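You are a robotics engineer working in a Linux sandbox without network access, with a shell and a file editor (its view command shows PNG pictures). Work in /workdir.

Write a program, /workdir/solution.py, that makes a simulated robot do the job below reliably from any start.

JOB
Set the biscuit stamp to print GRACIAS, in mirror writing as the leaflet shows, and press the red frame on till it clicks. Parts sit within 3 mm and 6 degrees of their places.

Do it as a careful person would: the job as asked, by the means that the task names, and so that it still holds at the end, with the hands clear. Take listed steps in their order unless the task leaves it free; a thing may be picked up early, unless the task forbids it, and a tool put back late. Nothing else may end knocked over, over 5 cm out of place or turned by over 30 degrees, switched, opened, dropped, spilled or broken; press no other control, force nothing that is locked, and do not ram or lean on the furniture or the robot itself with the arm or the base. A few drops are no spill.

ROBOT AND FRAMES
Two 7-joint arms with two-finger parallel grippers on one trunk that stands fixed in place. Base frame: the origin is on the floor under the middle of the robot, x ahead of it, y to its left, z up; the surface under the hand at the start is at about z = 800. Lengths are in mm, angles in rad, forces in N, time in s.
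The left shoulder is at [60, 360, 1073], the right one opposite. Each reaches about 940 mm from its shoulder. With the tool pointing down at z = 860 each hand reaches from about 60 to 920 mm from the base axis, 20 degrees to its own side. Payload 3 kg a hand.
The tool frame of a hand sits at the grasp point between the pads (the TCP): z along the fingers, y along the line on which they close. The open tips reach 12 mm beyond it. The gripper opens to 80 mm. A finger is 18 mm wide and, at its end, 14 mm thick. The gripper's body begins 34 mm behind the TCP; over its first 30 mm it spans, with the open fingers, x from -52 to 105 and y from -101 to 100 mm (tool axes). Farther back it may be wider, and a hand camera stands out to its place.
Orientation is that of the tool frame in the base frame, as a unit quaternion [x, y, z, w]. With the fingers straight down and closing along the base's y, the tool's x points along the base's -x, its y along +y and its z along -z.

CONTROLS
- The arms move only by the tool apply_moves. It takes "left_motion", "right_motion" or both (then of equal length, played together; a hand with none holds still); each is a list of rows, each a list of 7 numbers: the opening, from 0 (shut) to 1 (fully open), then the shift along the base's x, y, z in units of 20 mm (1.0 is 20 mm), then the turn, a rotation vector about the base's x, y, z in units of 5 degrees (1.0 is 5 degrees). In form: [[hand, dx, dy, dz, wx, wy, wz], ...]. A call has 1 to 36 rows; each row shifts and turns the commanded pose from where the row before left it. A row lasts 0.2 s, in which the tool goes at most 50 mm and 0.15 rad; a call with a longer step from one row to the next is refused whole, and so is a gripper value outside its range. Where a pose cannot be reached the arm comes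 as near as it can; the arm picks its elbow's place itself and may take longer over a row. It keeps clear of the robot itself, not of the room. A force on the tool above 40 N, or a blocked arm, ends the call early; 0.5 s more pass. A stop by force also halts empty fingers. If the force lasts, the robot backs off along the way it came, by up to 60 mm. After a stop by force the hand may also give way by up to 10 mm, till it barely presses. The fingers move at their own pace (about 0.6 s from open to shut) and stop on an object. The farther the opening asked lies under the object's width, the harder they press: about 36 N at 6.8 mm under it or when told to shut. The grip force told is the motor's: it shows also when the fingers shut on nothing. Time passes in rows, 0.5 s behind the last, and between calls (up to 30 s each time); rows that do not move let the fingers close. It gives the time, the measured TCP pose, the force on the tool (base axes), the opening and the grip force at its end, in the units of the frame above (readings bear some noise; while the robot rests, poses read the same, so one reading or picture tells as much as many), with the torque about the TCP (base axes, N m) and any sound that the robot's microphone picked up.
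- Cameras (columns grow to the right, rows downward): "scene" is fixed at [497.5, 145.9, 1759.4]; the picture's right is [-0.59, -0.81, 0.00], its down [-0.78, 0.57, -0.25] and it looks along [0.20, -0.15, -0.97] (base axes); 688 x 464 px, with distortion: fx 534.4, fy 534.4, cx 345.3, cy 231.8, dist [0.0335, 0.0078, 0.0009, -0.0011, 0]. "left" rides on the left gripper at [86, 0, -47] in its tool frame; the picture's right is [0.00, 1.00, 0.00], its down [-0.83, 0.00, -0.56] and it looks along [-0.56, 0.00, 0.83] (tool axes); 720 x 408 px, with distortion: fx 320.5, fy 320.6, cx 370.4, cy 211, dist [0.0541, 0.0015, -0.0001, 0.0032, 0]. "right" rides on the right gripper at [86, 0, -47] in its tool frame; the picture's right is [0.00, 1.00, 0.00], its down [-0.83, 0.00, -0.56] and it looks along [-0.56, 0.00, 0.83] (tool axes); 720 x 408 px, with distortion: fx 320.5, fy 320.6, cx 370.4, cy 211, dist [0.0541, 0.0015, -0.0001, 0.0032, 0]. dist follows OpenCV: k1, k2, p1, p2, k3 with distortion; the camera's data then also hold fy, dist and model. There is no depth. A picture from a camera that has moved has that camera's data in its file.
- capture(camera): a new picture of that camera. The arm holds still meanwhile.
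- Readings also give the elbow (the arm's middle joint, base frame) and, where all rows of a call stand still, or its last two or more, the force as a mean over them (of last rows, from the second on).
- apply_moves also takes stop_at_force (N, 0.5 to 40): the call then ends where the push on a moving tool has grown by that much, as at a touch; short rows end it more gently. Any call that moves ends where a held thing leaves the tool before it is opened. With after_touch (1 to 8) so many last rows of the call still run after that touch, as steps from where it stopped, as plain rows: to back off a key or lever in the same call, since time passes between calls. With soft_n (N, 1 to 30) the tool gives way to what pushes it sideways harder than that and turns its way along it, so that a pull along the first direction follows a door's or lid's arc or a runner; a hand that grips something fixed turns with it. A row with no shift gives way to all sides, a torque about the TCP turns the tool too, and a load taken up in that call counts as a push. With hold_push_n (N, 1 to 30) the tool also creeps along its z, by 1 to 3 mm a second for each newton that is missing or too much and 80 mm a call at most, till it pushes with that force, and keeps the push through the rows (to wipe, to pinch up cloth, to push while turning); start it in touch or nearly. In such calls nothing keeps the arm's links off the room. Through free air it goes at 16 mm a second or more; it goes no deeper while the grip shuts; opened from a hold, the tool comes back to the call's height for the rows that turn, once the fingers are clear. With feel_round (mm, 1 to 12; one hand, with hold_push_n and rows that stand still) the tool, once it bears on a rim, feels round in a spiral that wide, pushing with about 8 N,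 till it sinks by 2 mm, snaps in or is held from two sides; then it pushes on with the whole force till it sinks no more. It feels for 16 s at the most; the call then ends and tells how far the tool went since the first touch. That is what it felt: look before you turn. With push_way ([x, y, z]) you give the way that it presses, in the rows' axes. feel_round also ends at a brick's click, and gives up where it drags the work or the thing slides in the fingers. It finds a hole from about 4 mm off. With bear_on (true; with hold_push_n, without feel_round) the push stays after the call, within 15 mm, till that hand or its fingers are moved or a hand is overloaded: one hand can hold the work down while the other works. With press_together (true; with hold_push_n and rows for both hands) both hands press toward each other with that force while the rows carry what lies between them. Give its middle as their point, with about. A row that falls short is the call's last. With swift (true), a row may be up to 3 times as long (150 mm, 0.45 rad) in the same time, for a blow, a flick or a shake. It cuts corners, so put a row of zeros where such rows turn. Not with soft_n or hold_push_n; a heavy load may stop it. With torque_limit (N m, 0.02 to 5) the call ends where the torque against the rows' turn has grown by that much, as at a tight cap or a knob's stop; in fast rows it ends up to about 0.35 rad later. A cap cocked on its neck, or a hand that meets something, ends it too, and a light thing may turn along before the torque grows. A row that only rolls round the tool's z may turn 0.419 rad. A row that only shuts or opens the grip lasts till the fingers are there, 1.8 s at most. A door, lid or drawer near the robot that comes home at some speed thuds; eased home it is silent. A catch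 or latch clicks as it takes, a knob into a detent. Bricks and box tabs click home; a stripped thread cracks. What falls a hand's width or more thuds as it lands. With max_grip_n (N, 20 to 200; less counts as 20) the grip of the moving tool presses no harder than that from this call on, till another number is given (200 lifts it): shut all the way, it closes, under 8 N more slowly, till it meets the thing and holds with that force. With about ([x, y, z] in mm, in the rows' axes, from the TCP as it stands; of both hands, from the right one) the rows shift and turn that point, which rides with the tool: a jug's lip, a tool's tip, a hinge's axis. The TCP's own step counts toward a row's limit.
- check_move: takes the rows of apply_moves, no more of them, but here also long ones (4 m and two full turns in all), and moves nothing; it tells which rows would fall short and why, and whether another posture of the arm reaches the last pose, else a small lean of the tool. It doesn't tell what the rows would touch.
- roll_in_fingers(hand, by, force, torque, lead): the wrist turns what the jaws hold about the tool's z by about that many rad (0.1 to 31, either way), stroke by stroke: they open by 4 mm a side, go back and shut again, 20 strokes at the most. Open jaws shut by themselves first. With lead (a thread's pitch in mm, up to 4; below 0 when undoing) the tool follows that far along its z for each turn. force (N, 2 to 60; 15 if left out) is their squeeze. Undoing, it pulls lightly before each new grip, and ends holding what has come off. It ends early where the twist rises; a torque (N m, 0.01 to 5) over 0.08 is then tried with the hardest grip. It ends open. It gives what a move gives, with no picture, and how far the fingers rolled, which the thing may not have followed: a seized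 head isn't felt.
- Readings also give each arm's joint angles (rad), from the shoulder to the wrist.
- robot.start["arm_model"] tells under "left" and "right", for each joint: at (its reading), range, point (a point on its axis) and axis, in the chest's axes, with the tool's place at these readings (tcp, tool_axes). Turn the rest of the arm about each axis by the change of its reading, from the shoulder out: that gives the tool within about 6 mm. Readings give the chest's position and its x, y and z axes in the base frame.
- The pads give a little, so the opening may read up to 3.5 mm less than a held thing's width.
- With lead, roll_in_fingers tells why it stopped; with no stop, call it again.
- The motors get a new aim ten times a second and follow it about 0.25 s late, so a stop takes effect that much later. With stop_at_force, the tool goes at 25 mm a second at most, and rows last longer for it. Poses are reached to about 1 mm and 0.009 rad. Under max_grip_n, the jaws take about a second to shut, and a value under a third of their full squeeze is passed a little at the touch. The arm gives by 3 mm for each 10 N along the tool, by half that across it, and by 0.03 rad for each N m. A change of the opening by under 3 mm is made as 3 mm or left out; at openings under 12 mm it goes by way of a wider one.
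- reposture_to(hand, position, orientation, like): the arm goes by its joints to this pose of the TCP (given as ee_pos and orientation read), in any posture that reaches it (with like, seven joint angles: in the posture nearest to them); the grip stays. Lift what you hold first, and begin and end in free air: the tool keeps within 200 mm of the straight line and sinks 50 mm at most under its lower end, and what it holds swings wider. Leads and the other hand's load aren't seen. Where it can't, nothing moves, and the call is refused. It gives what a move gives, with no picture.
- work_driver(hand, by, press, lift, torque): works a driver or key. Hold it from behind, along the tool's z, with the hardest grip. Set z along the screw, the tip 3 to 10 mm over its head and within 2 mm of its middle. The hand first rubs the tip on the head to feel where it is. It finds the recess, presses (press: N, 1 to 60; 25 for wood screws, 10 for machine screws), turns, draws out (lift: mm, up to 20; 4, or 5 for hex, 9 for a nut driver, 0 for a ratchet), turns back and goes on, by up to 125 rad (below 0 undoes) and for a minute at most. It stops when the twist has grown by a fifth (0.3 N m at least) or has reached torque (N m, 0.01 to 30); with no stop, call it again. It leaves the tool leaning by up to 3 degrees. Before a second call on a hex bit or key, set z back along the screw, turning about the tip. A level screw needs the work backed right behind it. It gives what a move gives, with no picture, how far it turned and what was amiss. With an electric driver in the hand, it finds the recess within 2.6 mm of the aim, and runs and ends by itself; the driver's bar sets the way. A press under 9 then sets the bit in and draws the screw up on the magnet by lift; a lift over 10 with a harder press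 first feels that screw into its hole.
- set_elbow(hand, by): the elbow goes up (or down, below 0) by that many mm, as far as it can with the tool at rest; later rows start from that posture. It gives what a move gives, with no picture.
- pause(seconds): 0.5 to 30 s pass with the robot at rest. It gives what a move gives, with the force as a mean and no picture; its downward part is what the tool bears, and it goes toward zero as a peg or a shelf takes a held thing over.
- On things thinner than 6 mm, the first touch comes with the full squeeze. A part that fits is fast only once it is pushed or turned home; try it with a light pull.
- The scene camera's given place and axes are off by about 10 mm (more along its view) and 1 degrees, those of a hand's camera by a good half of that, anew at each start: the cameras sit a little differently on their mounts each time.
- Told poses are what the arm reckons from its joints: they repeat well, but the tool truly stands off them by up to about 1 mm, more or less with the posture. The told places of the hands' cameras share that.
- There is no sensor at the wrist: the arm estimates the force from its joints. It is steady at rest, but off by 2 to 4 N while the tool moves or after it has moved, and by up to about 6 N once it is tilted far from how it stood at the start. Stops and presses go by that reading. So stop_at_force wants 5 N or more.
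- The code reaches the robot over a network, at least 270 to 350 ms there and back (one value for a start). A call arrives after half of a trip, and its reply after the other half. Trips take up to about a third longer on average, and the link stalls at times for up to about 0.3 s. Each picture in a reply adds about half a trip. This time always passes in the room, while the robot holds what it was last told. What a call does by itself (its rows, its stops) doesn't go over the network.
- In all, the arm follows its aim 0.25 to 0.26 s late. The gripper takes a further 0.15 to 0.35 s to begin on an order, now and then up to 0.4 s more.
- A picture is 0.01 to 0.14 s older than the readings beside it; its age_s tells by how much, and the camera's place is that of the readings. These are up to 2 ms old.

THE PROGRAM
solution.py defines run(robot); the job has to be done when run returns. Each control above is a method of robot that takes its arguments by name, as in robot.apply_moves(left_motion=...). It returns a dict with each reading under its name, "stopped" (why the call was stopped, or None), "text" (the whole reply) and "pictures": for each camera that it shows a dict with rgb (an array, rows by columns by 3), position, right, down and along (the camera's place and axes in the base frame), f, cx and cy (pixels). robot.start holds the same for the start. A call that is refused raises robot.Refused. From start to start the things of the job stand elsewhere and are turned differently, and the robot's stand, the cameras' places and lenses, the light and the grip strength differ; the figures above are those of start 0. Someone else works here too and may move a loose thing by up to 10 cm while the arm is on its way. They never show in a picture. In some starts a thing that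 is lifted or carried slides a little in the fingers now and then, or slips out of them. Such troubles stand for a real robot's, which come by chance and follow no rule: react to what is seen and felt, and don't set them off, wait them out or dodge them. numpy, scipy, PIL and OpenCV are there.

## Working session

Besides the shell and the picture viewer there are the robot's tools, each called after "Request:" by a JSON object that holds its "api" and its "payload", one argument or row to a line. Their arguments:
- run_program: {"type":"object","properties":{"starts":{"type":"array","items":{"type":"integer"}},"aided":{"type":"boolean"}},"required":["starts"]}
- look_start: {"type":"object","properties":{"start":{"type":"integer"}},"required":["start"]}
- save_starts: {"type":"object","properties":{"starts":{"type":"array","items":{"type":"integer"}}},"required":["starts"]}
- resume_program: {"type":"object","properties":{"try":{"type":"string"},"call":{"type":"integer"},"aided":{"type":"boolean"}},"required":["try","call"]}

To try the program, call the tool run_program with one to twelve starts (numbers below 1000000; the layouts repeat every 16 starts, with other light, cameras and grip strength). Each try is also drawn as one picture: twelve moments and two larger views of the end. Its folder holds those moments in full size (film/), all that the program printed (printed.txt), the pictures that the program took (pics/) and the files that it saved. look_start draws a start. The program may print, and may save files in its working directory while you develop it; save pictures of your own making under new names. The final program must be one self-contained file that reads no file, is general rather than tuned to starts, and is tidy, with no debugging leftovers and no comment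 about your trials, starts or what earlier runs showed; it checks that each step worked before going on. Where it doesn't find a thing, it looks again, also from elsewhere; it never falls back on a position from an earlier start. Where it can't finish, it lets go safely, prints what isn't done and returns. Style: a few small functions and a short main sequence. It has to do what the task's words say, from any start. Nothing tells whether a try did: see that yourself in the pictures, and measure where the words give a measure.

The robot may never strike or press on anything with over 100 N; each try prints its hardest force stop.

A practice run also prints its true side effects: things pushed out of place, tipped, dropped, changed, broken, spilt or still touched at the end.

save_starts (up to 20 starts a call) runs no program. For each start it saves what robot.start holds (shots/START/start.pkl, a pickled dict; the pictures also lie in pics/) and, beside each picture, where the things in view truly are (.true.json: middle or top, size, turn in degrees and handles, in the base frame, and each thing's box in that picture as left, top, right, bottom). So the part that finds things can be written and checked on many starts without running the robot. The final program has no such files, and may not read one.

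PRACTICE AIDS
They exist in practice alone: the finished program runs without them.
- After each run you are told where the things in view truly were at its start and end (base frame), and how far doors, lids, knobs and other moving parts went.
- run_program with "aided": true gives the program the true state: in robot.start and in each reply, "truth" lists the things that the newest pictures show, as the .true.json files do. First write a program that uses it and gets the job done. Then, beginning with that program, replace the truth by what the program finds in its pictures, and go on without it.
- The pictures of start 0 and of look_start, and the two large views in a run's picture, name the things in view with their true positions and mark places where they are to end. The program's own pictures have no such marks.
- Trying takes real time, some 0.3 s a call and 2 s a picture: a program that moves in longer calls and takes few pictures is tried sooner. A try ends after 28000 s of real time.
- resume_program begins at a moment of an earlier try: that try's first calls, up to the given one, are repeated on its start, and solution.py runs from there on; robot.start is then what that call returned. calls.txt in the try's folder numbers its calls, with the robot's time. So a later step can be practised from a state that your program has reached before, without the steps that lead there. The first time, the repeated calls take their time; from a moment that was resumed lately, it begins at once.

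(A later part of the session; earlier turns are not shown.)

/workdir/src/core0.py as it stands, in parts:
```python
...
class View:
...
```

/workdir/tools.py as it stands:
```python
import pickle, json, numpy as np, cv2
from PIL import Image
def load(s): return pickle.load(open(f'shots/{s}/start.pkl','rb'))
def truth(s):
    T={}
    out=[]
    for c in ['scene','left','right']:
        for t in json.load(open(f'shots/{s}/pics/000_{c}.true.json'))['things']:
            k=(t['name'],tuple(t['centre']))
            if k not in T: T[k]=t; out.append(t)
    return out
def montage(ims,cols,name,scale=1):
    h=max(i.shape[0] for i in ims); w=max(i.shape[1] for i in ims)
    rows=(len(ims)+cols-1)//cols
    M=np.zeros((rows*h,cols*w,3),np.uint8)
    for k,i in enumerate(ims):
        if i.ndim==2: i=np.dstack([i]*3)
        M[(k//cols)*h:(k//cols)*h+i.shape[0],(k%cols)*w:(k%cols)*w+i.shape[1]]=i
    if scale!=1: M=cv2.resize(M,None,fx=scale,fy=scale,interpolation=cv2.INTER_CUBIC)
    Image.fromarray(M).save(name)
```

View /workdir/v/a.png

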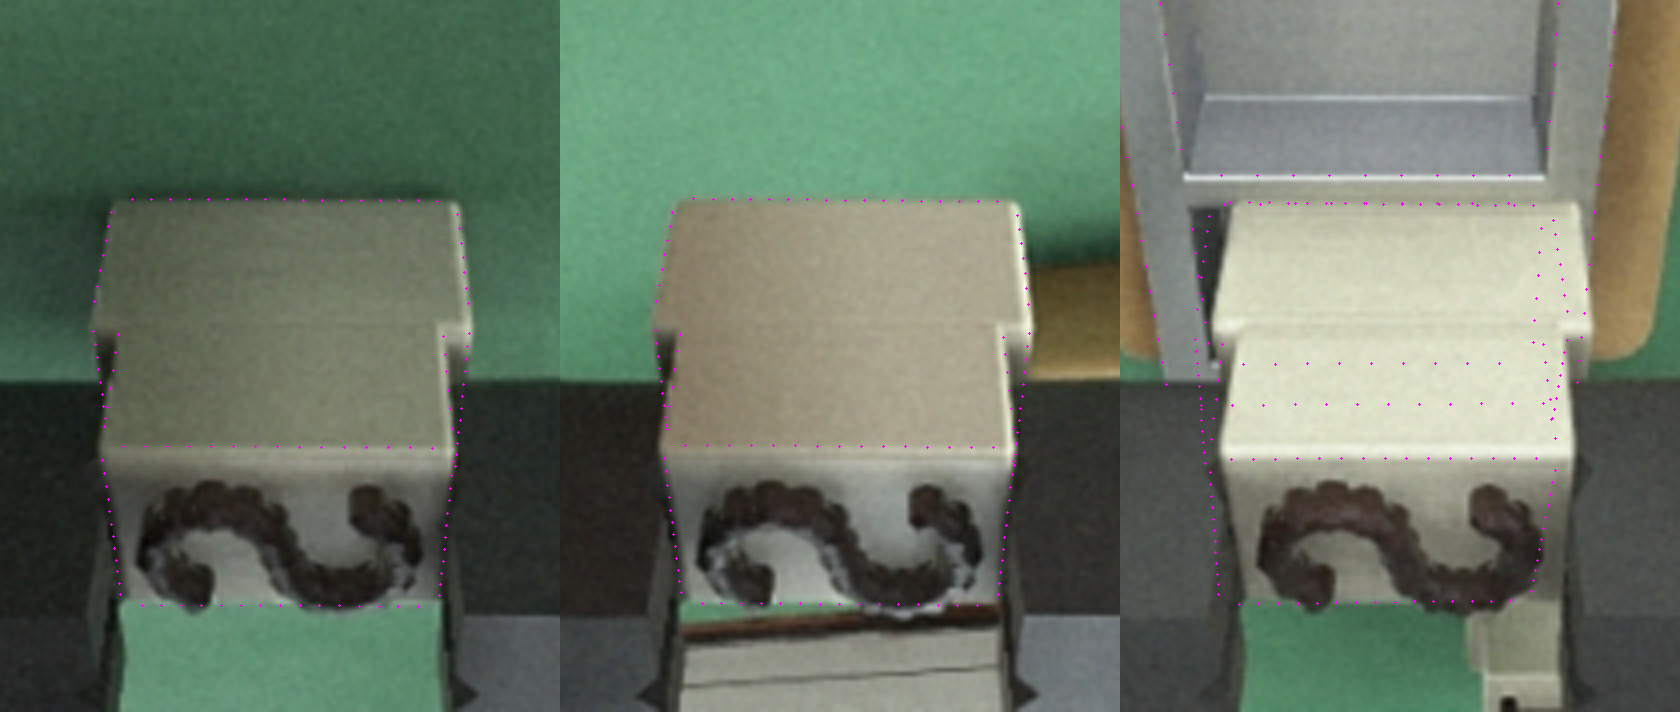

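```bash
cd /workdir
cat > t2.py <<'E'
import sys; sys.path.insert(0,'src')
import core0 as S
from core0 import *
from tools import *
np.set_printoptions(suppress=True,linewidth=200,precision=2)
for s in range(16):
    T={t['name']:t for t in truth(s)}
    for cam in ('scene','left','right'):
        v=View(cam,load(s)['pictures'][cam]); I=v.img+1
        a=np.log(I[...,0]/I[...,1]); b=np.log(I[...,2]/I[...,1]); g=(a<-.25)&(b<-.1)&(I[...,1]>40)
        o=(a>.35)&(a<.9)&(b<-.2)&(I[...,1]>30)
        r=(a>1.0)&(b>-.2)&(I[...,0]>60); w=(abs(a)<.2)&(abs(b)<.25)&(I[...,1]>90)
        f=lambda m:np.array([np.median(a[m]),np.median(b[m]),np.median(I[...,1][m])]) if m.sum()>100 else None
        if cam!='right': print(s,cam[0],f(g),f(o),f(r),f(w))
E
python3 t2.py
```

```text
0 s [ -0.45  -0.25 123.34] [ 0.48 -0.41 72.33] None [ -0.03  -0.01 172.71]
0 l [ -0.43  -0.25 173.69] [  0.45  -0.32 107.19] [ 1.01 -0.09 81.06] [ -0.    -0.04 182.33]
1 s [ -0.41  -0.24 102.44] [ 0.5  -0.35 64.91] [ 1.05 -0.07 43.62] [ -0.    -0.01 124.64]
1 l [ -0.41  -0.22 112.95] [ 0.5  -0.35 65.96] [ 1.07 -0.13 32.09] [ -0.03   0.01 132.73]
2 s [ -0.38  -0.3  106.97] [ 0.56 -0.48 61.45] [ 1.1  -0.16 44.02] [  0.03  -0.04 157.33]
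2 l [ -0.37  -0.31 124.55] [ 0.53 -0.39 81.14] [ 1.2  -0.18 47.39] [  0.06  -0.08 153.86]
3 s [ -0.41  -0.3  131.29] [ 0.49 -0.45 73.63] [ 1.04 -0.16 49.03] [ -0.03  -0.04 170.23]
3 l [ -0.38  -0.32 132.34] [ 0.51 -0.39 85.67] [ 1.18 -0.19 44.73] [  0.05  -0.11 165.65]
4 s [ -0.38  -0.31 122.96] [ 0.54 -0.48 69.3 ] [ 1.05 -0.16 56.07] [  0.01  -0.07 171.94]
4 l [ -0.47  -0.28 135.05] [ 0.45 -0.41 84.32] [ 1.05 -0.14 55.23] [ -0.04  -0.07 161.62]
5 s [-0.44 -0.3  93.52] [ 0.55 -0.52 43.41] [ 1.12 -0.16 32.58] [ -0.01  -0.03 146.43]
5 l [ -0.4   -0.3  141.81] [ 0.5  -0.4  90.51] [ 1.03 -0.15 37.98] [  0.03  -0.08 198.79]
6 s [ -0.36  -0.25 121.04] [ 0.55 -0.42 69.45] [ 1.07 -0.11 42.69] [  0.05  -0.04 135.64]
6 l [ -0.4   -0.21 128.06] [ 0.54 -0.39 69.66] [ 1.12 -0.09 23.18] [ -0.02   0.01 144.61]
7 s [ -0.36  -0.3  115.46] [ 0.56 -0.43 74.46] [ 1.07 -0.15 56.98] [  0.04  -0.05 159.98]
7 l [ -0.36  -0.28 114.43] [ 0.55 -0.43 69.63] [ 1.09 -0.15 36.38] [  0.05  -0.07 152.4 ]
8 s [ -0.43  -0.26 120.84] [ 0.47 -0.4  70.45] [ 1.02 -0.1  50.49] [ -0.03  -0.02 165.2 ]
8 l [ -0.44  -0.28 121.61] [ 0.46 -0.35 77.39] None [  0.    -0.05 165.45]
9 s [ -0.41  -0.27 136.68] [ 0.53 -0.44 75.37] None [  0.    -0.03 169.62]
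9 l [ -0.42  -0.26 144.47] [ 0.49 -0.36 99.3 ] [ 1.13 -0.12 62.01] [  0.02  -0.03 170.89]
10 s [ -0.37  -0.33 131.5 ] [ 0.53 -0.48 76.38] [ 1.04 -0.19 54.51] [  0.02  -0.08 182.89]
10 l [ -0.37  -0.36 105.96] [ 0.51 -0.39 70.12] [ 1.12 -0.19 27.12] [  0.07  -0.1  140.6 ]
11 s [ -0.52  -0.19 108.66] [ 0.42 -0.33 71.08] None [ -0.09   0.04 141.48]
11 l [ -0.4   -0.24 118.62] [ 0.5  -0.4  71.57] None [ -0.03  -0.02 145.11]
12 s [ -0.4   -0.33 111.81] [ 0.52 -0.48 74.04] [ 1.05 -0.18 51.95] [  0.02  -0.09 150.18]
12 l [ -0.39  -0.32 106.93] [ 0.53 -0.49 67.88] None [  0.   -0.1 130.9]
13 s [ -0.42  -0.22 127.58] [ 0.5  -0.36 81.63] [ 1.02 -0.09 57.82] [ -0.     0.   165.35]
13 l [ -0.36  -0.23 115.16] [ 0.56 -0.42 63.18] [ 1.12 -0.1  36.54] [  0.03  -0.02 142.2 ]
14 s [ -0.37  -0.4  121.04] [ 0.57 -0.58 66.91] None [  0.04  -0.14 161.29]
14 l [ -0.39  -0.34 140.86] [ 0.52 -0.43 85.17] None [  0.05  -0.11 158.94]
15 s [ -0.37  -0.26 103.58] [ 0.55 -0.4  59.2 ] [ 1.09 -0.12 41.6 ] [  0.03  -0.01 144.75]
15 l [ -0.42  -0.21 139.63] [ 0.49 -0.31 79.04] [ 1.13 -0.11 52.27] [  0.02  -0.   169.72]
```

```bash
cd /workdir && ls && cat src/core0.py && cat tools.py && cat devlib.py && cat dbg.py
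```

```text
dbg.py
devlib.py
m1.pkl
m1.py
m2.py
meas.py
pics
runs
shots
solution.py
src
start0
t1.py
t2.py
tools.py
v
import cv2
import numpy as np
from scipy.spatial.transform import Rotation

def rot(v): return Rotation.from_rotvec(v).as_matrix()
def rotvec(R): return Rotation.from_matrix(R).as_rotvec()
def pose(R=np.eye(3), p=(0,0,0)):
    T=np.eye(4); T[:3,:3]=R; T[:3,3]=p; return T
def apply(T,P): return P@T[:3,:3].T+T[:3,3]
inv=np.linalg.inv
MOUNT={n:np.eye(4) for n in ('left','right','scene')}
class View:
    def __init__(s,name,pic):
        s.name=name; s.rgb=pic['rgb']
        u,_,vt=np.linalg.svd(np.array([pic['right'],pic['down'],pic['along']],float).T)
        s.told=pose(u@vt,pic['position'])
        s.f=np.array([pic['f'],pic['fy']]); s.c=np.array([pic['cx'],pic['cy']]); s.k=np.array(pic['dist'])
        s.img=cv2.GaussianBlur(s.rgb.astype(np.float32),(0,0),0.6)
    @property
    def T(s): return s.told@MOUNT[s.name]
    def project(s,X):
        T=s.T; Y=(X-T[:3,3])@T[:3,:3]; z=np.maximum(Y[...,2],1); x=Y[...,0]/z; y=Y[...,1]/z
        k1,k2,p1,p2,k3=s.k; r2=np.minimum(x*x+y*y,4); g=1+r2*(k1+r2*(k2+r2*k3))
        return np.stack([x*g+2*p1*x*y+p2*(r2+2*x*x), y*g+p1*(r2+2*y*y)+2*p2*x*y],-1)*s.f+s.c
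def sample(img,uv):
    m=uv.reshape(-1,uv.shape[-2],2).astype(np.float32)
    return cv2.remap(img,m,None,cv2.INTER_LINEAR,borderMode=cv2.BORDER_REPLICATE).reshape(uv.shape[:-1]+img.shape[2:])
def rect(x,y,z,x0=0):
    c=[(x0-x,-y,z),(x0+x,-y,z),(x0+x,y,z),(x0-x,y,z)]
    return [(c[i-1],c[i]) for i in range(4)]
def posts(x,y,z0,z1): return [((a,b,z0),(a,b,z1)) for a in (-x,x) for b in (-y,y)]
class Shape:
    def __init__(s,edges,boxes,step):
        P,D=[],[]
        for a,b in np.array(edges,float):
            L=np.linalg.norm(b-a); n=max(2,round(L/step))
            P+=[a+(b-a)*t for t in (np.arange(n)+1)/(n+1)]; D+=[(b-a)/L]*n
        s.P,s.D,s.boxes=np.array(P),np.array(D),np.array(boxes,float)
def hidden(P,eye,boxes):
    d=(eye-P)[:,None]+1e-9
    a=(boxes[:,0]+.15-P[:,None])/d; b=(boxes[:,1]-.15-P[:,None])/d
    t0=np.minimum(a,b).max(2); t1=np.maximum(a,b).min(2)
    return ((t1>np.maximum(t0,0))&(t0<1)).any(1)
TILE=Shape(rect(9,11,20.7)+rect(9,13,0)+rect(9,13,11)[1::2]+posts(9,13,0,11)+posts(9,11,11,20.7),[((-9,-13,0),(9,13,11)),((-9,-11,10),(9,11,20.7))],1.5)
BLOCK=Shape(rect(81,17.5,0)+[e for i in range(-3,4) for e in rect(9.5,13.5,0,22*i)],[((-95,-28,-39),(95,28,-12))],3)
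FRAME=Shape(rect(85.5,22,19.5)+rect(77,12.2,19.5)+rect(85.5,22,0)+posts(85.5,22,0,19.5),[((-85.5,-22,0),(85.5,-12.2,19.5)),((-85.5,12.2,0),(85.5,22,19.5)),((-85.5,-22,0),(-77,22,19.5)),((77,-22,0),(85.5,22,19.5))],3)
def edge_offsets(v,uv,nrm,rad):
    s=np.arange(-rad-1,rad+1.01,0.5); tan=nrm[:,::-1]*[-1,1]
    Q=uv[:,None]+nrm[:,None]*s[:,None]
    prof=sum(sample(v.img,Q+o*tan[:,None]) for o in (-1.2,0,1.2))/3
    g=np.linalg.norm(prof[:,2:]-prof[:,:-2],axis=2); s=s[2:-2]
    a,b,c=g[:,:-2],g[:,1:-1],g[:,2:]
    sc=np.where((b>=a)&(b>=c)&(b>4),np.minimum(b,25)*np.exp(-(s/rad)**2),0)
    i=sc.argmax(1); r=np.arange(len(uv)); a,b,c=a[r,i],b[r,i],c[r,i]
    return s[i]+0.25*(a-c)/np.minimum(a-2*b+c,-1e-6), sc[r,i]>0
def fit(shape,T,views,rads,others=(),prior=np.r_[.1,.1,.1,3,3,3]):
    T=T.copy()
    for rad in rads:
        J,r,n=[],[],0
        for v in views:
            C=v.T; eye=C[:3,3]; X=apply(T,shape.P); uv=v.project(X)
            ok=~hidden(shape.P,apply(inv(T),eye),shape.boxes)&(uv>4).all(1)&(uv<np.array(v.rgb.shape[1::-1])-5).all(1)
            for To,B in others: Ti=inv(To); ok&=~hidden(apply(Ti,X),apply(Ti,eye),B)
            X,uv=X[ok],uv[ok]; n+=len(X)
            if not len(X): continue
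            t=v.project(X+shape.D[ok]@T[:3,:3].T*.1)-uv; nrm=t[:,::-1]*[1,-1]/np.linalg.norm(t,axis=1)[:,None]
            off,found=edge_offsets(v,uv,nrm,rad)
            g=np.stack([((v.project(X+e*.1)-uv)*nrm).sum(1)*10 for e in np.eye(3)],1)
            J.append(np.c_[g,np.cross(X-T[:3,3],g)][found]); r.append(off[found])
        J,r=np.concatenate(J),np.concatenate(r); x=np.zeros(6)
        for _ in range(5):
            w=1/(1+((r-J@x)/max(.4,rad/3))**2)
            x=np.linalg.solve(J.T@(J*w[:,None])+np.diag(prior**2),J.T@(w*r))
        T[:3,:3]=rot(x[3:])@T[:3,:3]; T[:3,3]+=x[:3]
    return T,(abs(r-J@x)<.8).sum()/max(n,1)
import pickle, json, numpy as np, cv2
from PIL import Image
def load(s): return pickle.load(open(f'shots/{s}/start.pkl','rb'))
def truth(s):
    T={}
    out=[]
    for c in ['scene','left','right']:
        for t in json.load(open(f'shots/{s}/pics/000_{c}.true.json'))['things']:
            k=(t['name'],tuple(t['centre']))
            if k not in T: T[k]=t; out.append(t)
    return out
def montage(ims,cols,name,scale=1):
    h=max(i.shape[0] for i in ims); w=max(i.shape[1] for i in ims)
    rows=(len(ims)+cols-1)//cols
    M=np.zeros((rows*h,cols*w,3),np.uint8)
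    for k,i in enumerate(ims):
        if i.ndim==2: i=np.dstack([i]*3)
        M[(k//cols)*h:(k//cols)*h+i.shape[0],(k%cols)*w:(k%cols)*w+i.shape[1]]=i
    if scale!=1: M=cv2.resize(M,None,fx=scale,fy=scale,interpolation=cv2.INTER_CUBIC)
    Image.fromarray(M).save(name)
import numpy as np, pickle
from scipy.spatial.transform import Rotation as Rot
DOWN=Rot.from_quat([0,1,0,0])
Rx=lambda a: Rot.from_euler('x',a,degrees=True)
Ry=lambda a: Rot.from_euler('y',a,degrees=True)
Rz=lambda a: Rot.from_euler('z',a,degrees=True)
class Dev:
    def __init__(s,robot):
        s.robot=robot; s.r=robot.start; s.g={'left':1.0,'right':1.0}; s.log=[]
    def pose(s,h): return np.array(s.r[h+'_ee_pos'],float), Rot.from_quat(s.r[h+'_orientation'])
    def go(s,h,p,R,g=None,step=35,**kw):
        if g is not None: s.g[h]=g
        p0,R0=s.pose(h)
        d=np.array(p)-p0; w=(R*R0.inv()).as_rotvec()
        n=int(max(1,np.ceil(np.linalg.norm(d)/step),np.ceil(np.linalg.norm(w)/0.13)))
        rows=[[s.g[h],*(d/n/20),*(np.degrees(w)/n/5)]]*n
        while rows:
            s.r=s.robot.apply_moves(**{h+'_motion':rows[:36]},**kw); rows=rows[36:]
        ex=[l for l in s.r['text'].split('\n') if not l.startswith(('left_','right_','chest','clock')) and 'allow' not in l]
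        if ex or s.r['stopped']: print('!!',s.r['stopped'],ex)
        return s.r
    def grip(s,h,g,**kw):
        s.g[h]=g
        s.r=s.robot.apply_moves(**{h+'_motion':[[g,0,0,0,0,0,0]]},**kw); return s.r
    def shot(s,c,tag=''):
        x=s.robot.capture(camera=c)
        s.log.append(dict(cam=c,tag=tag,pic=x['pictures'][c],truth=x.get('truth'),r={k:v for k,v in s.r.items() if k not in('pictures','arm_model','truth')}))
    def save(s): pickle.dump(s.log,open('log.pkl','wb'))
CAM=np.array([86,0,-47.]); AX=np.array([-0.5614,0,0.8275])
def aim(target,R,d):
    return np.array(target)-R.apply(CAM+AX*d)
import cv2, numpy as np
def overlay(S,v,items,sc=3,pad=12,crop=True):
    im=cv2.resize(v.rgb,None,fx=sc,fy=sc,interpolation=cv2.INTER_CUBIC); U=[]
    for shape,T in items:
        u=v.project(S.apply(T,shape.P))[~S.hidden(shape.P,S.apply(S.inv(T),v.T[:3,3]),shape.boxes)]; U.append(u)
        for p in u:
            if abs(p).max()<5000: cv2.circle(im,tuple(np.round((p+.5)*sc-.5).astype(int)),1,(255,0,255),-1)
    if not crop: return im
    u=np.concatenate(U); lo=np.maximum(u.min(0)-pad,0); hi=np.maximum(u.max(0)+pad,lo+5)
    return im[int(lo[1]*sc):int(hi[1]*sc),int(lo[0]*sc):int(hi[0]*sc)]
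```

View /workdir/start0/pics/000_scene.png

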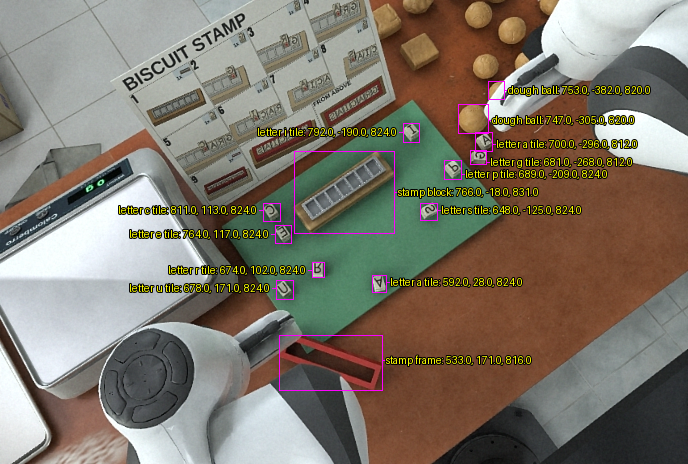

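```bash
cd /workdir && ls v | head -80; python3 -c "
from tools import *
for t in truth(0): print(t)
S=load(0); print(S.keys()); print(S['arm_model'])
"
```

```text
a.png
b.png
c.png
d.png
{'name': 'stamp block', 'centre': [766.0, -18.0, 831.0], 'size': [190.0, 56.0, 39.0], 'yaw': -89.0, 'tilt': 0, 'foot_top_z': [812.0, 851.0], 'box': [294, 151, 394, 233]}
{'name': 'letter g tile', 'centre': [681.0, -268.0, 812.0], 'size': [18.0, 26.0, 24.0], 'yaw': -39.0, 'tilt': 0, 'foot_top_z': [800.0, 823.0], 'box': [470, 150, 486, 164]}
{'name': 'letter r tile', 'centre': [674.0, 102.0, 824.0], 'size': [18.0, 26.0, 24.0], 'yaw': 56.0, 'tilt': 0, 'foot_top_z': [812.0, 835.0], 'box': [312, 262, 324, 277]}
{'name': 'letter a tile', 'centre': [700.0, -296.0, 812.0], 'size': [18.0, 26.0, 24.0], 'yaw': -95.0, 'tilt': 0, 'foot_top_z': [800.0, 823.0], 'box': [475, 132, 492, 151]}
{'name': 'letter c tile', 'centre': [811.0, 113.0, 824.0], 'size': [18.0, 26.0, 24.0], 'yaw': -89.0, 'tilt': 0, 'foot_top_z': [812.0, 835.0], 'box': [263, 203, 280, 221]}
{'name': 'letter i tile', 'centre': [792.0, -190.0, 824.0], 'size': [18.0, 26.0, 24.0], 'yaw': -89.0, 'tilt': 0, 'foot_top_z': [812.0, 835.0], 'box': [403, 123, 419, 142]}
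{'name': 'letter a tile', 'centre': [592.0, 28.0, 824.0], 'size': [18.0, 26.0, 24.0], 'yaw': 69.0, 'tilt': 0, 'foot_top_z': [812.0, 835.0], 'box': [372, 275, 386, 292]}
{'name': 'letter s tile', 'centre': [648.0, -125.0, 824.0], 'size': [18.0, 26.0, 24.0], 'yaw': -7.0, 'tilt': 0, 'foot_top_z': [812.0, 835.0], 'box': [420, 203, 437, 220]}
{'name': 'stamp frame', 'centre': [533.0, 171.0, 816.0], 'size': [171.0, 44.0, 20.0], 'yaw': 37.0, 'tilt': 17, 'foot_top_z': [800.0, 831.0], 'box': [279, 335, 382, 390]}
{'name': 'letter u tile', 'centre': [678.0, 171.0, 824.0], 'size': [18.0, 26.0, 24.0], 'yaw': -87.0, 'tilt': 0, 'foot_top_z': [812.0, 835.0], 'box': [276, 280, 293, 299]}
{'name': 'wooden biscuit press', 'centre': [615.0, 455.0, 843.0], 'size': [76.0, 76.0, 87.0], 'yaw': 90.0, 'tilt': 0, 'foot_top_z': [800.0, 887.0]}
{'name': 'letter p tile', 'centre': [689.0, -209.0, 824.0], 'size': [18.0, 26.0, 24.0], 'yaw': 93.0, 'tilt': 0, 'foot_top_z': [812.0, 835.0], 'box': [444, 160, 461, 179]}
{'name': 'letter e tile', 'centre': [764.0, 117.0, 824.0], 'size': [18.0, 26.0, 24.0], 'yaw': -91.0, 'tilt': 0, 'foot_top_z': [812.0, 835.0], 'box': [275, 225, 291, 243]}
{'name': 'dough ball', 'centre': [747.0, -305.0, 820.0], 'corners': [[726.0, -321.0, 815.0], [759.0, -329.0, 820.0], [772.0, -294.0, 820.0], [737.0, -280.0, 820.0]], 'top_z': 840.0, 'box': [458, 104, 488, 133]}
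{'name': 'dough ball', 'centre': [753.0, -382.0, 820.0], 'corners': [[725.0, -379.0, 816.0], [750.0, -409.0, 816.0], [782.0, -380.0, 821.0], [751.0, -355.0, 821.0]], 'top_z': 841.0, 'box': [488, 81, 504, 99]}
{'name': 'white thread', 'centre': [664.0, -408.0, 801.0], 'corners': [[663.0, -391.0, 801.0], [669.0, -424.0, 801.0], [669.0, -424.0, 801.0], [663.0, -391.0, 801.0]], 'top_z': 801.0}
dict_keys(['stopped', 'text', 'clock', 'left_ee_pos', 'left_orientation', 'left_force', 'left_moment', 'left_width', 'left_grip_force', 'left_joint angles', 'left_elbow', 'right_ee_pos', 'right_orientation', 'right_force', 'right_moment', 'right_width', 'right_grip_force', 'right_joint angles', 'right_elbow', 'chest position', 'chest axes', 'pictures', 'arm_model'])
{'left': {'at': [0.11484, -0.05672, 0.04747, 2.12476, 0.00349, 1.07285, 0.16092], 'range': [[-2.86234, 2.86234], [-1.72788, 1.72788], [-2.86234, 2.86234], [0.10472, 3.03687], [-2.86234, 2.86234], [-0.57596, 3.12414], [-3.64774, 2.07694]], 'point': [[60.0, 360.0, 0.0], [60.0, 360.0, 0.0], [42.2, 362.1, 315.5], [123.5, 348.7, 320.2], [495.4, 288.2, 209.5], [495.4, 288.2, 209.5], [582.4, 274.1, 102.5]], 'axis': [[0.0, 0.0, -1.0], [0.1146, 0.9934, 0.0], [0.0563, -0.0065, -0.9984], [0.1614, 0.9869, 0.0027], [-0.8675, 0.1406, 0.4771], [0.1598, 0.9871, -0.0003], [-0.0005, 0.0004, 1.0]], 'slides': [False, False, False, False, False, False, False], 'tcp': [582.4, 274.0, 2.5], 'tool_axes': [[-1.0, -0.0004, -0.0005], [-0.0004, 1.0, -0.0004], [0.0005, -0.0004, -1.0]]}, 'right': {'at': [0.12095, 0.08709, 0.08412, 1.77064, -0.00733, 1.28474, 0.20665], 'range': [[-2.86234, 2.86234], [-1.72788, 1.72788], [-2.86234, 2.86234], [0.10472, 3.03687], [-2.86234, 2.86234], [-0.57596, 3.12414], [-3.64774, 2.07694]], 'point': [[60.0, -360.0, 0.0], [60.0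, -360.0, 0.0], [87.3, -356.7, 314.8], [167.8, -339.9, 307.6], [551.2, -260.1, 278.2], [551.2, -260.1, 278.2], [637.2, -242.0, 171.2]], 'axis': [[0.0, 0.0, 1.0], [-0.1206, 0.9927, 0.0], [0.0864, 0.0105, 0.9962], [-0.2033, 0.9791, 0.0073], [0.9388, 0.197, -0.2827], [-0.2053, 0.9787, 0.0002], [-0.0007, 0.0001, -1.0]], 'slides': [False, False, False, False, False, False, False], 'tcp': [637.2, -242.0, 71.2], 'tool_axes': [[-1.0, -0.0001, 0.0007], [-0.0001, 1.0, 0.0001], [-0.0007, 0.0001, -1.0]]}}
```

```bash
cd /workdir && python3 -c "
from tools import *
np.set_printoptions(suppress=True,precision=2,linewidth=200)
for s in range(16):
    S=load(s); p=S['pictures']['scene']
    b=[t for t in truth(s) if t['name']=='stamp block']
    print(s,np.array(p['position']),np.array(p['along']),p['rgb'].shape,round(p['f']),'chest',S['chest position'],np.array(S['chest axes'][0]),'L',S['left_ee_pos'],'R',S['right_ee_pos'], (b[0]['centre'],b[0]['yaw']) if b else None)
    print('    ',S['pictures']['left']['rgb'].shape,round(S['pictures']['left']['f']),round(S['pictures']['right']['f']), S['arm_model']['left']['point'][0])
"
```

```text
0 [ 497.5  145.9 1759.4] [ 0.2  -0.15 -0.97] (464, 688, 3) 534 chest [0.1, 0.1, 1072.9] [1. 0. 0.] L [582.4, 274.2, 1075.5] R [637.2, -241.8, 1144.3] ([766.0, -18.0, 831.0], -89.0)
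     (408, 720, 3) 320 320 [60.0, 360.0, 0.0]
1 [ 881.2   15.9 1743.2] [-0.25  0.05 -0.97] (464, 688, 3) 517 chest [0.0, -0.0, 1073.1] [ 1. -0.  0.] L [568.8, 303.7, 1086.0] R [601.7, -153.7, 1091.3] ([530.0, 70.0, 831.0], 90.0)
     (408, 720, 3) 320 320 [60.0, 360.0, 0.0]
2 [ 416.6  122.4 1787.6] [ 0.25 -0.17 -0.95] (464, 688, 3) 464 chest [0.0, -0.3, 1073.0] [1. 0. 0.] L [499.4, 201.3, 1150.8] R [506.9, -213.4, 1083.4] ([770.0, -120.0, 831.0], -90.0)
     (408, 720, 3) 320 320 [60.0, 360.0, 0.0]
3 [ 286.2   65.8 1731.2] [ 0.32 -0.1  -0.94] (464, 688, 3) 472 chest [-0.1, 0.2, 1072.8] [1. 0. 0.] L [484.4, 242.5, 1092.6] R [599.9, -283.2, 1087.8] ([720.0, -70.0, 831.0], -90.0)
     (408, 720, 3) 320 320 [60.0, 360.0, 0.0]
4 [ 440.4    3.7 1769.5] [ 0.21 -0.04 -0.98] (464, 688, 3) 613 chest [-0.1, 0.0, 1073.0] [1. 0. 0.] L [505.9, 306.8, 1080.2] R [492.4, -207.7, 1109.6] ([720.0, -20.0, 831.0], -90.0)
     (408, 720, 3) 320 320 [60.0, 360.0, 0.0]
5 [ 406.7  135.  1795.4] [ 0.24 -0.25 -0.94] (464, 688, 3) 607 chest [0.0, 0.0, 1072.9] [1. 0. 0.] L [625.4, 210.6, 1143.1] R [529.2, -243.7, 1127.4] ([720.0, -120.0, 831.0], -90.0)
     (408, 720, 3) 320 320 [60.0, 360.0, 0.0]
6 [ 994.1   41.7 1777.1] [-0.34 -0.03 -0.94] (464, 688, 3) 571 chest [0.1, -0.1, 1073.1] [ 1. -0.  0.] L [493.0, 284.6, 1067.8] R [640.8, -231.7, 1138.8] ([530.0, 70.0, 831.0], 90.0)
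     (408, 720, 3) 320 320 [60.0, 360.0, 0.0]
7 [ 941.1 -212.7 1764.3] [-0.29  0.27 -0.92] (464, 688, 3) 410 chest [0.1, -0.0, 1073.0] [ 1. -0.  0.] L [470.1, 222.3, 1156.9] R [491.3, -244.0, 1081.5] ([630.0, 70.0, 831.0], 90.0)
     (408, 720, 3) 320 320 [60.0, 360.0, 0.0]
8 [ 437.6  -18.8 1762.1] [ 0.22 -0.09 -0.97] (464, 688, 3) 567 chest [0.0, 0.1, 1073.0] [1. 0. 0.] L [632.9, 200.8, 1133.0] R [589.1, -289.8, 1133.3] ([720.0, -120.0, 831.0], -90.0)
     (408, 720, 3) 320 320 [60.0, 360.0, 0.0]
9 [ 431.3  110.3 1753.5] [ 0.28 -0.18 -0.94] (464, 688, 3) 577 chest [0.0, -0.1, 1073.1] [1. 0. 0.] L [609.7, 284.0, 1131.6] R [632.4, -275.2, 1152.4] ([770.0, -70.0, 831.0], -90.0)
     (408, 720, 3) 320 320 [60.0, 360.0, 0.0]
10 [ 433.6  -54.4 1782.3] [ 0.16 -0.04 -0.99] (464, 688, 3) 416 chest [-0.0, -0.1, 1072.9] [1. 0. 0.] L [596.2, 187.0, 1075.1] R [487.3, -328.2, 1098.7] ([501.0, -108.0, 830.0], 163.0)
     (408, 720, 3) 320 320 [60.0, 360.0, 0.0]
11 [ 842.8   21.1 1784.9] [-0.18  0.04 -0.98] (464, 688, 3) 488 chest [-0.1, -0.0, 1072.9] [1. 0. 0.] L [502.0, 276.6, 1119.5] R [524.4, -244.8, 1106.6] ([728.0, 105.0, 831.0], -82.0)
     (408, 720, 3) 320 320 [60.0, 360.0, 0.0]
12 [ 906.1   83.9 1769. ] [-0.25 -0.02 -0.97] (464, 688, 3) 529 chest [0.1, -0.1, 1073.1] [ 1. -0.  0.] L [564.8, 227.5, 1083.8] R [487.0, -182.7, 1111.8] ([526.0, 62.0, 831.0], 76.0)
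     (408, 720, 3) 320 320 [60.0, 360.0, 0.0]
13 [ 882.9  -18.2 1822.3] [-0.18  0.05 -0.98] (464, 688, 3) 410 chest [0.0, -0.1, 1073.0] [ 1. -0.  0.] L [472.8, 217.2, 1161.6] R [584.1, -312.1, 1146.0] ([813.0, 38.0, 819.0], -90.0)
     (408, 720, 3) 320 320 [60.0, 360.0, 0.0]
14 [ 398.5  -28.  1755.5] [ 0.3  -0.02 -0.95] (464, 688, 3) 517 chest [-0.1, -0.0, 1072.8] [1. 0. 0.] L [587.6, 211.5, 1151.7] R [479.1, -267.9, 1120.0] ([624.0, -41.0, 831.0], 102.0)
     (408, 720, 3) 320 320 [60.0, 360.0, 0.0]
15 [ 385.    45.3 1783.1] [ 0.2  -0.03 -0.98] (464, 688, 3) 479 chest [-0.0, -0.0, 1072.9] [1. 0. 0.] L [574.1, 250.5, 1107.9] R [537.7, -191.6, 1152.8] ([712.0, -27.0, 831.0], -91.0)
     (408, 720, 3) 320 320 [60.0, 360.0, 0.0]
```

```bash
cd /workdir && python3 -c "
from tools import *
montage([load(s)['pictures']['scene']['rgb'] for s in range(16)],4,'v/a.png',0.62)
"
```

```text
(no output)
```

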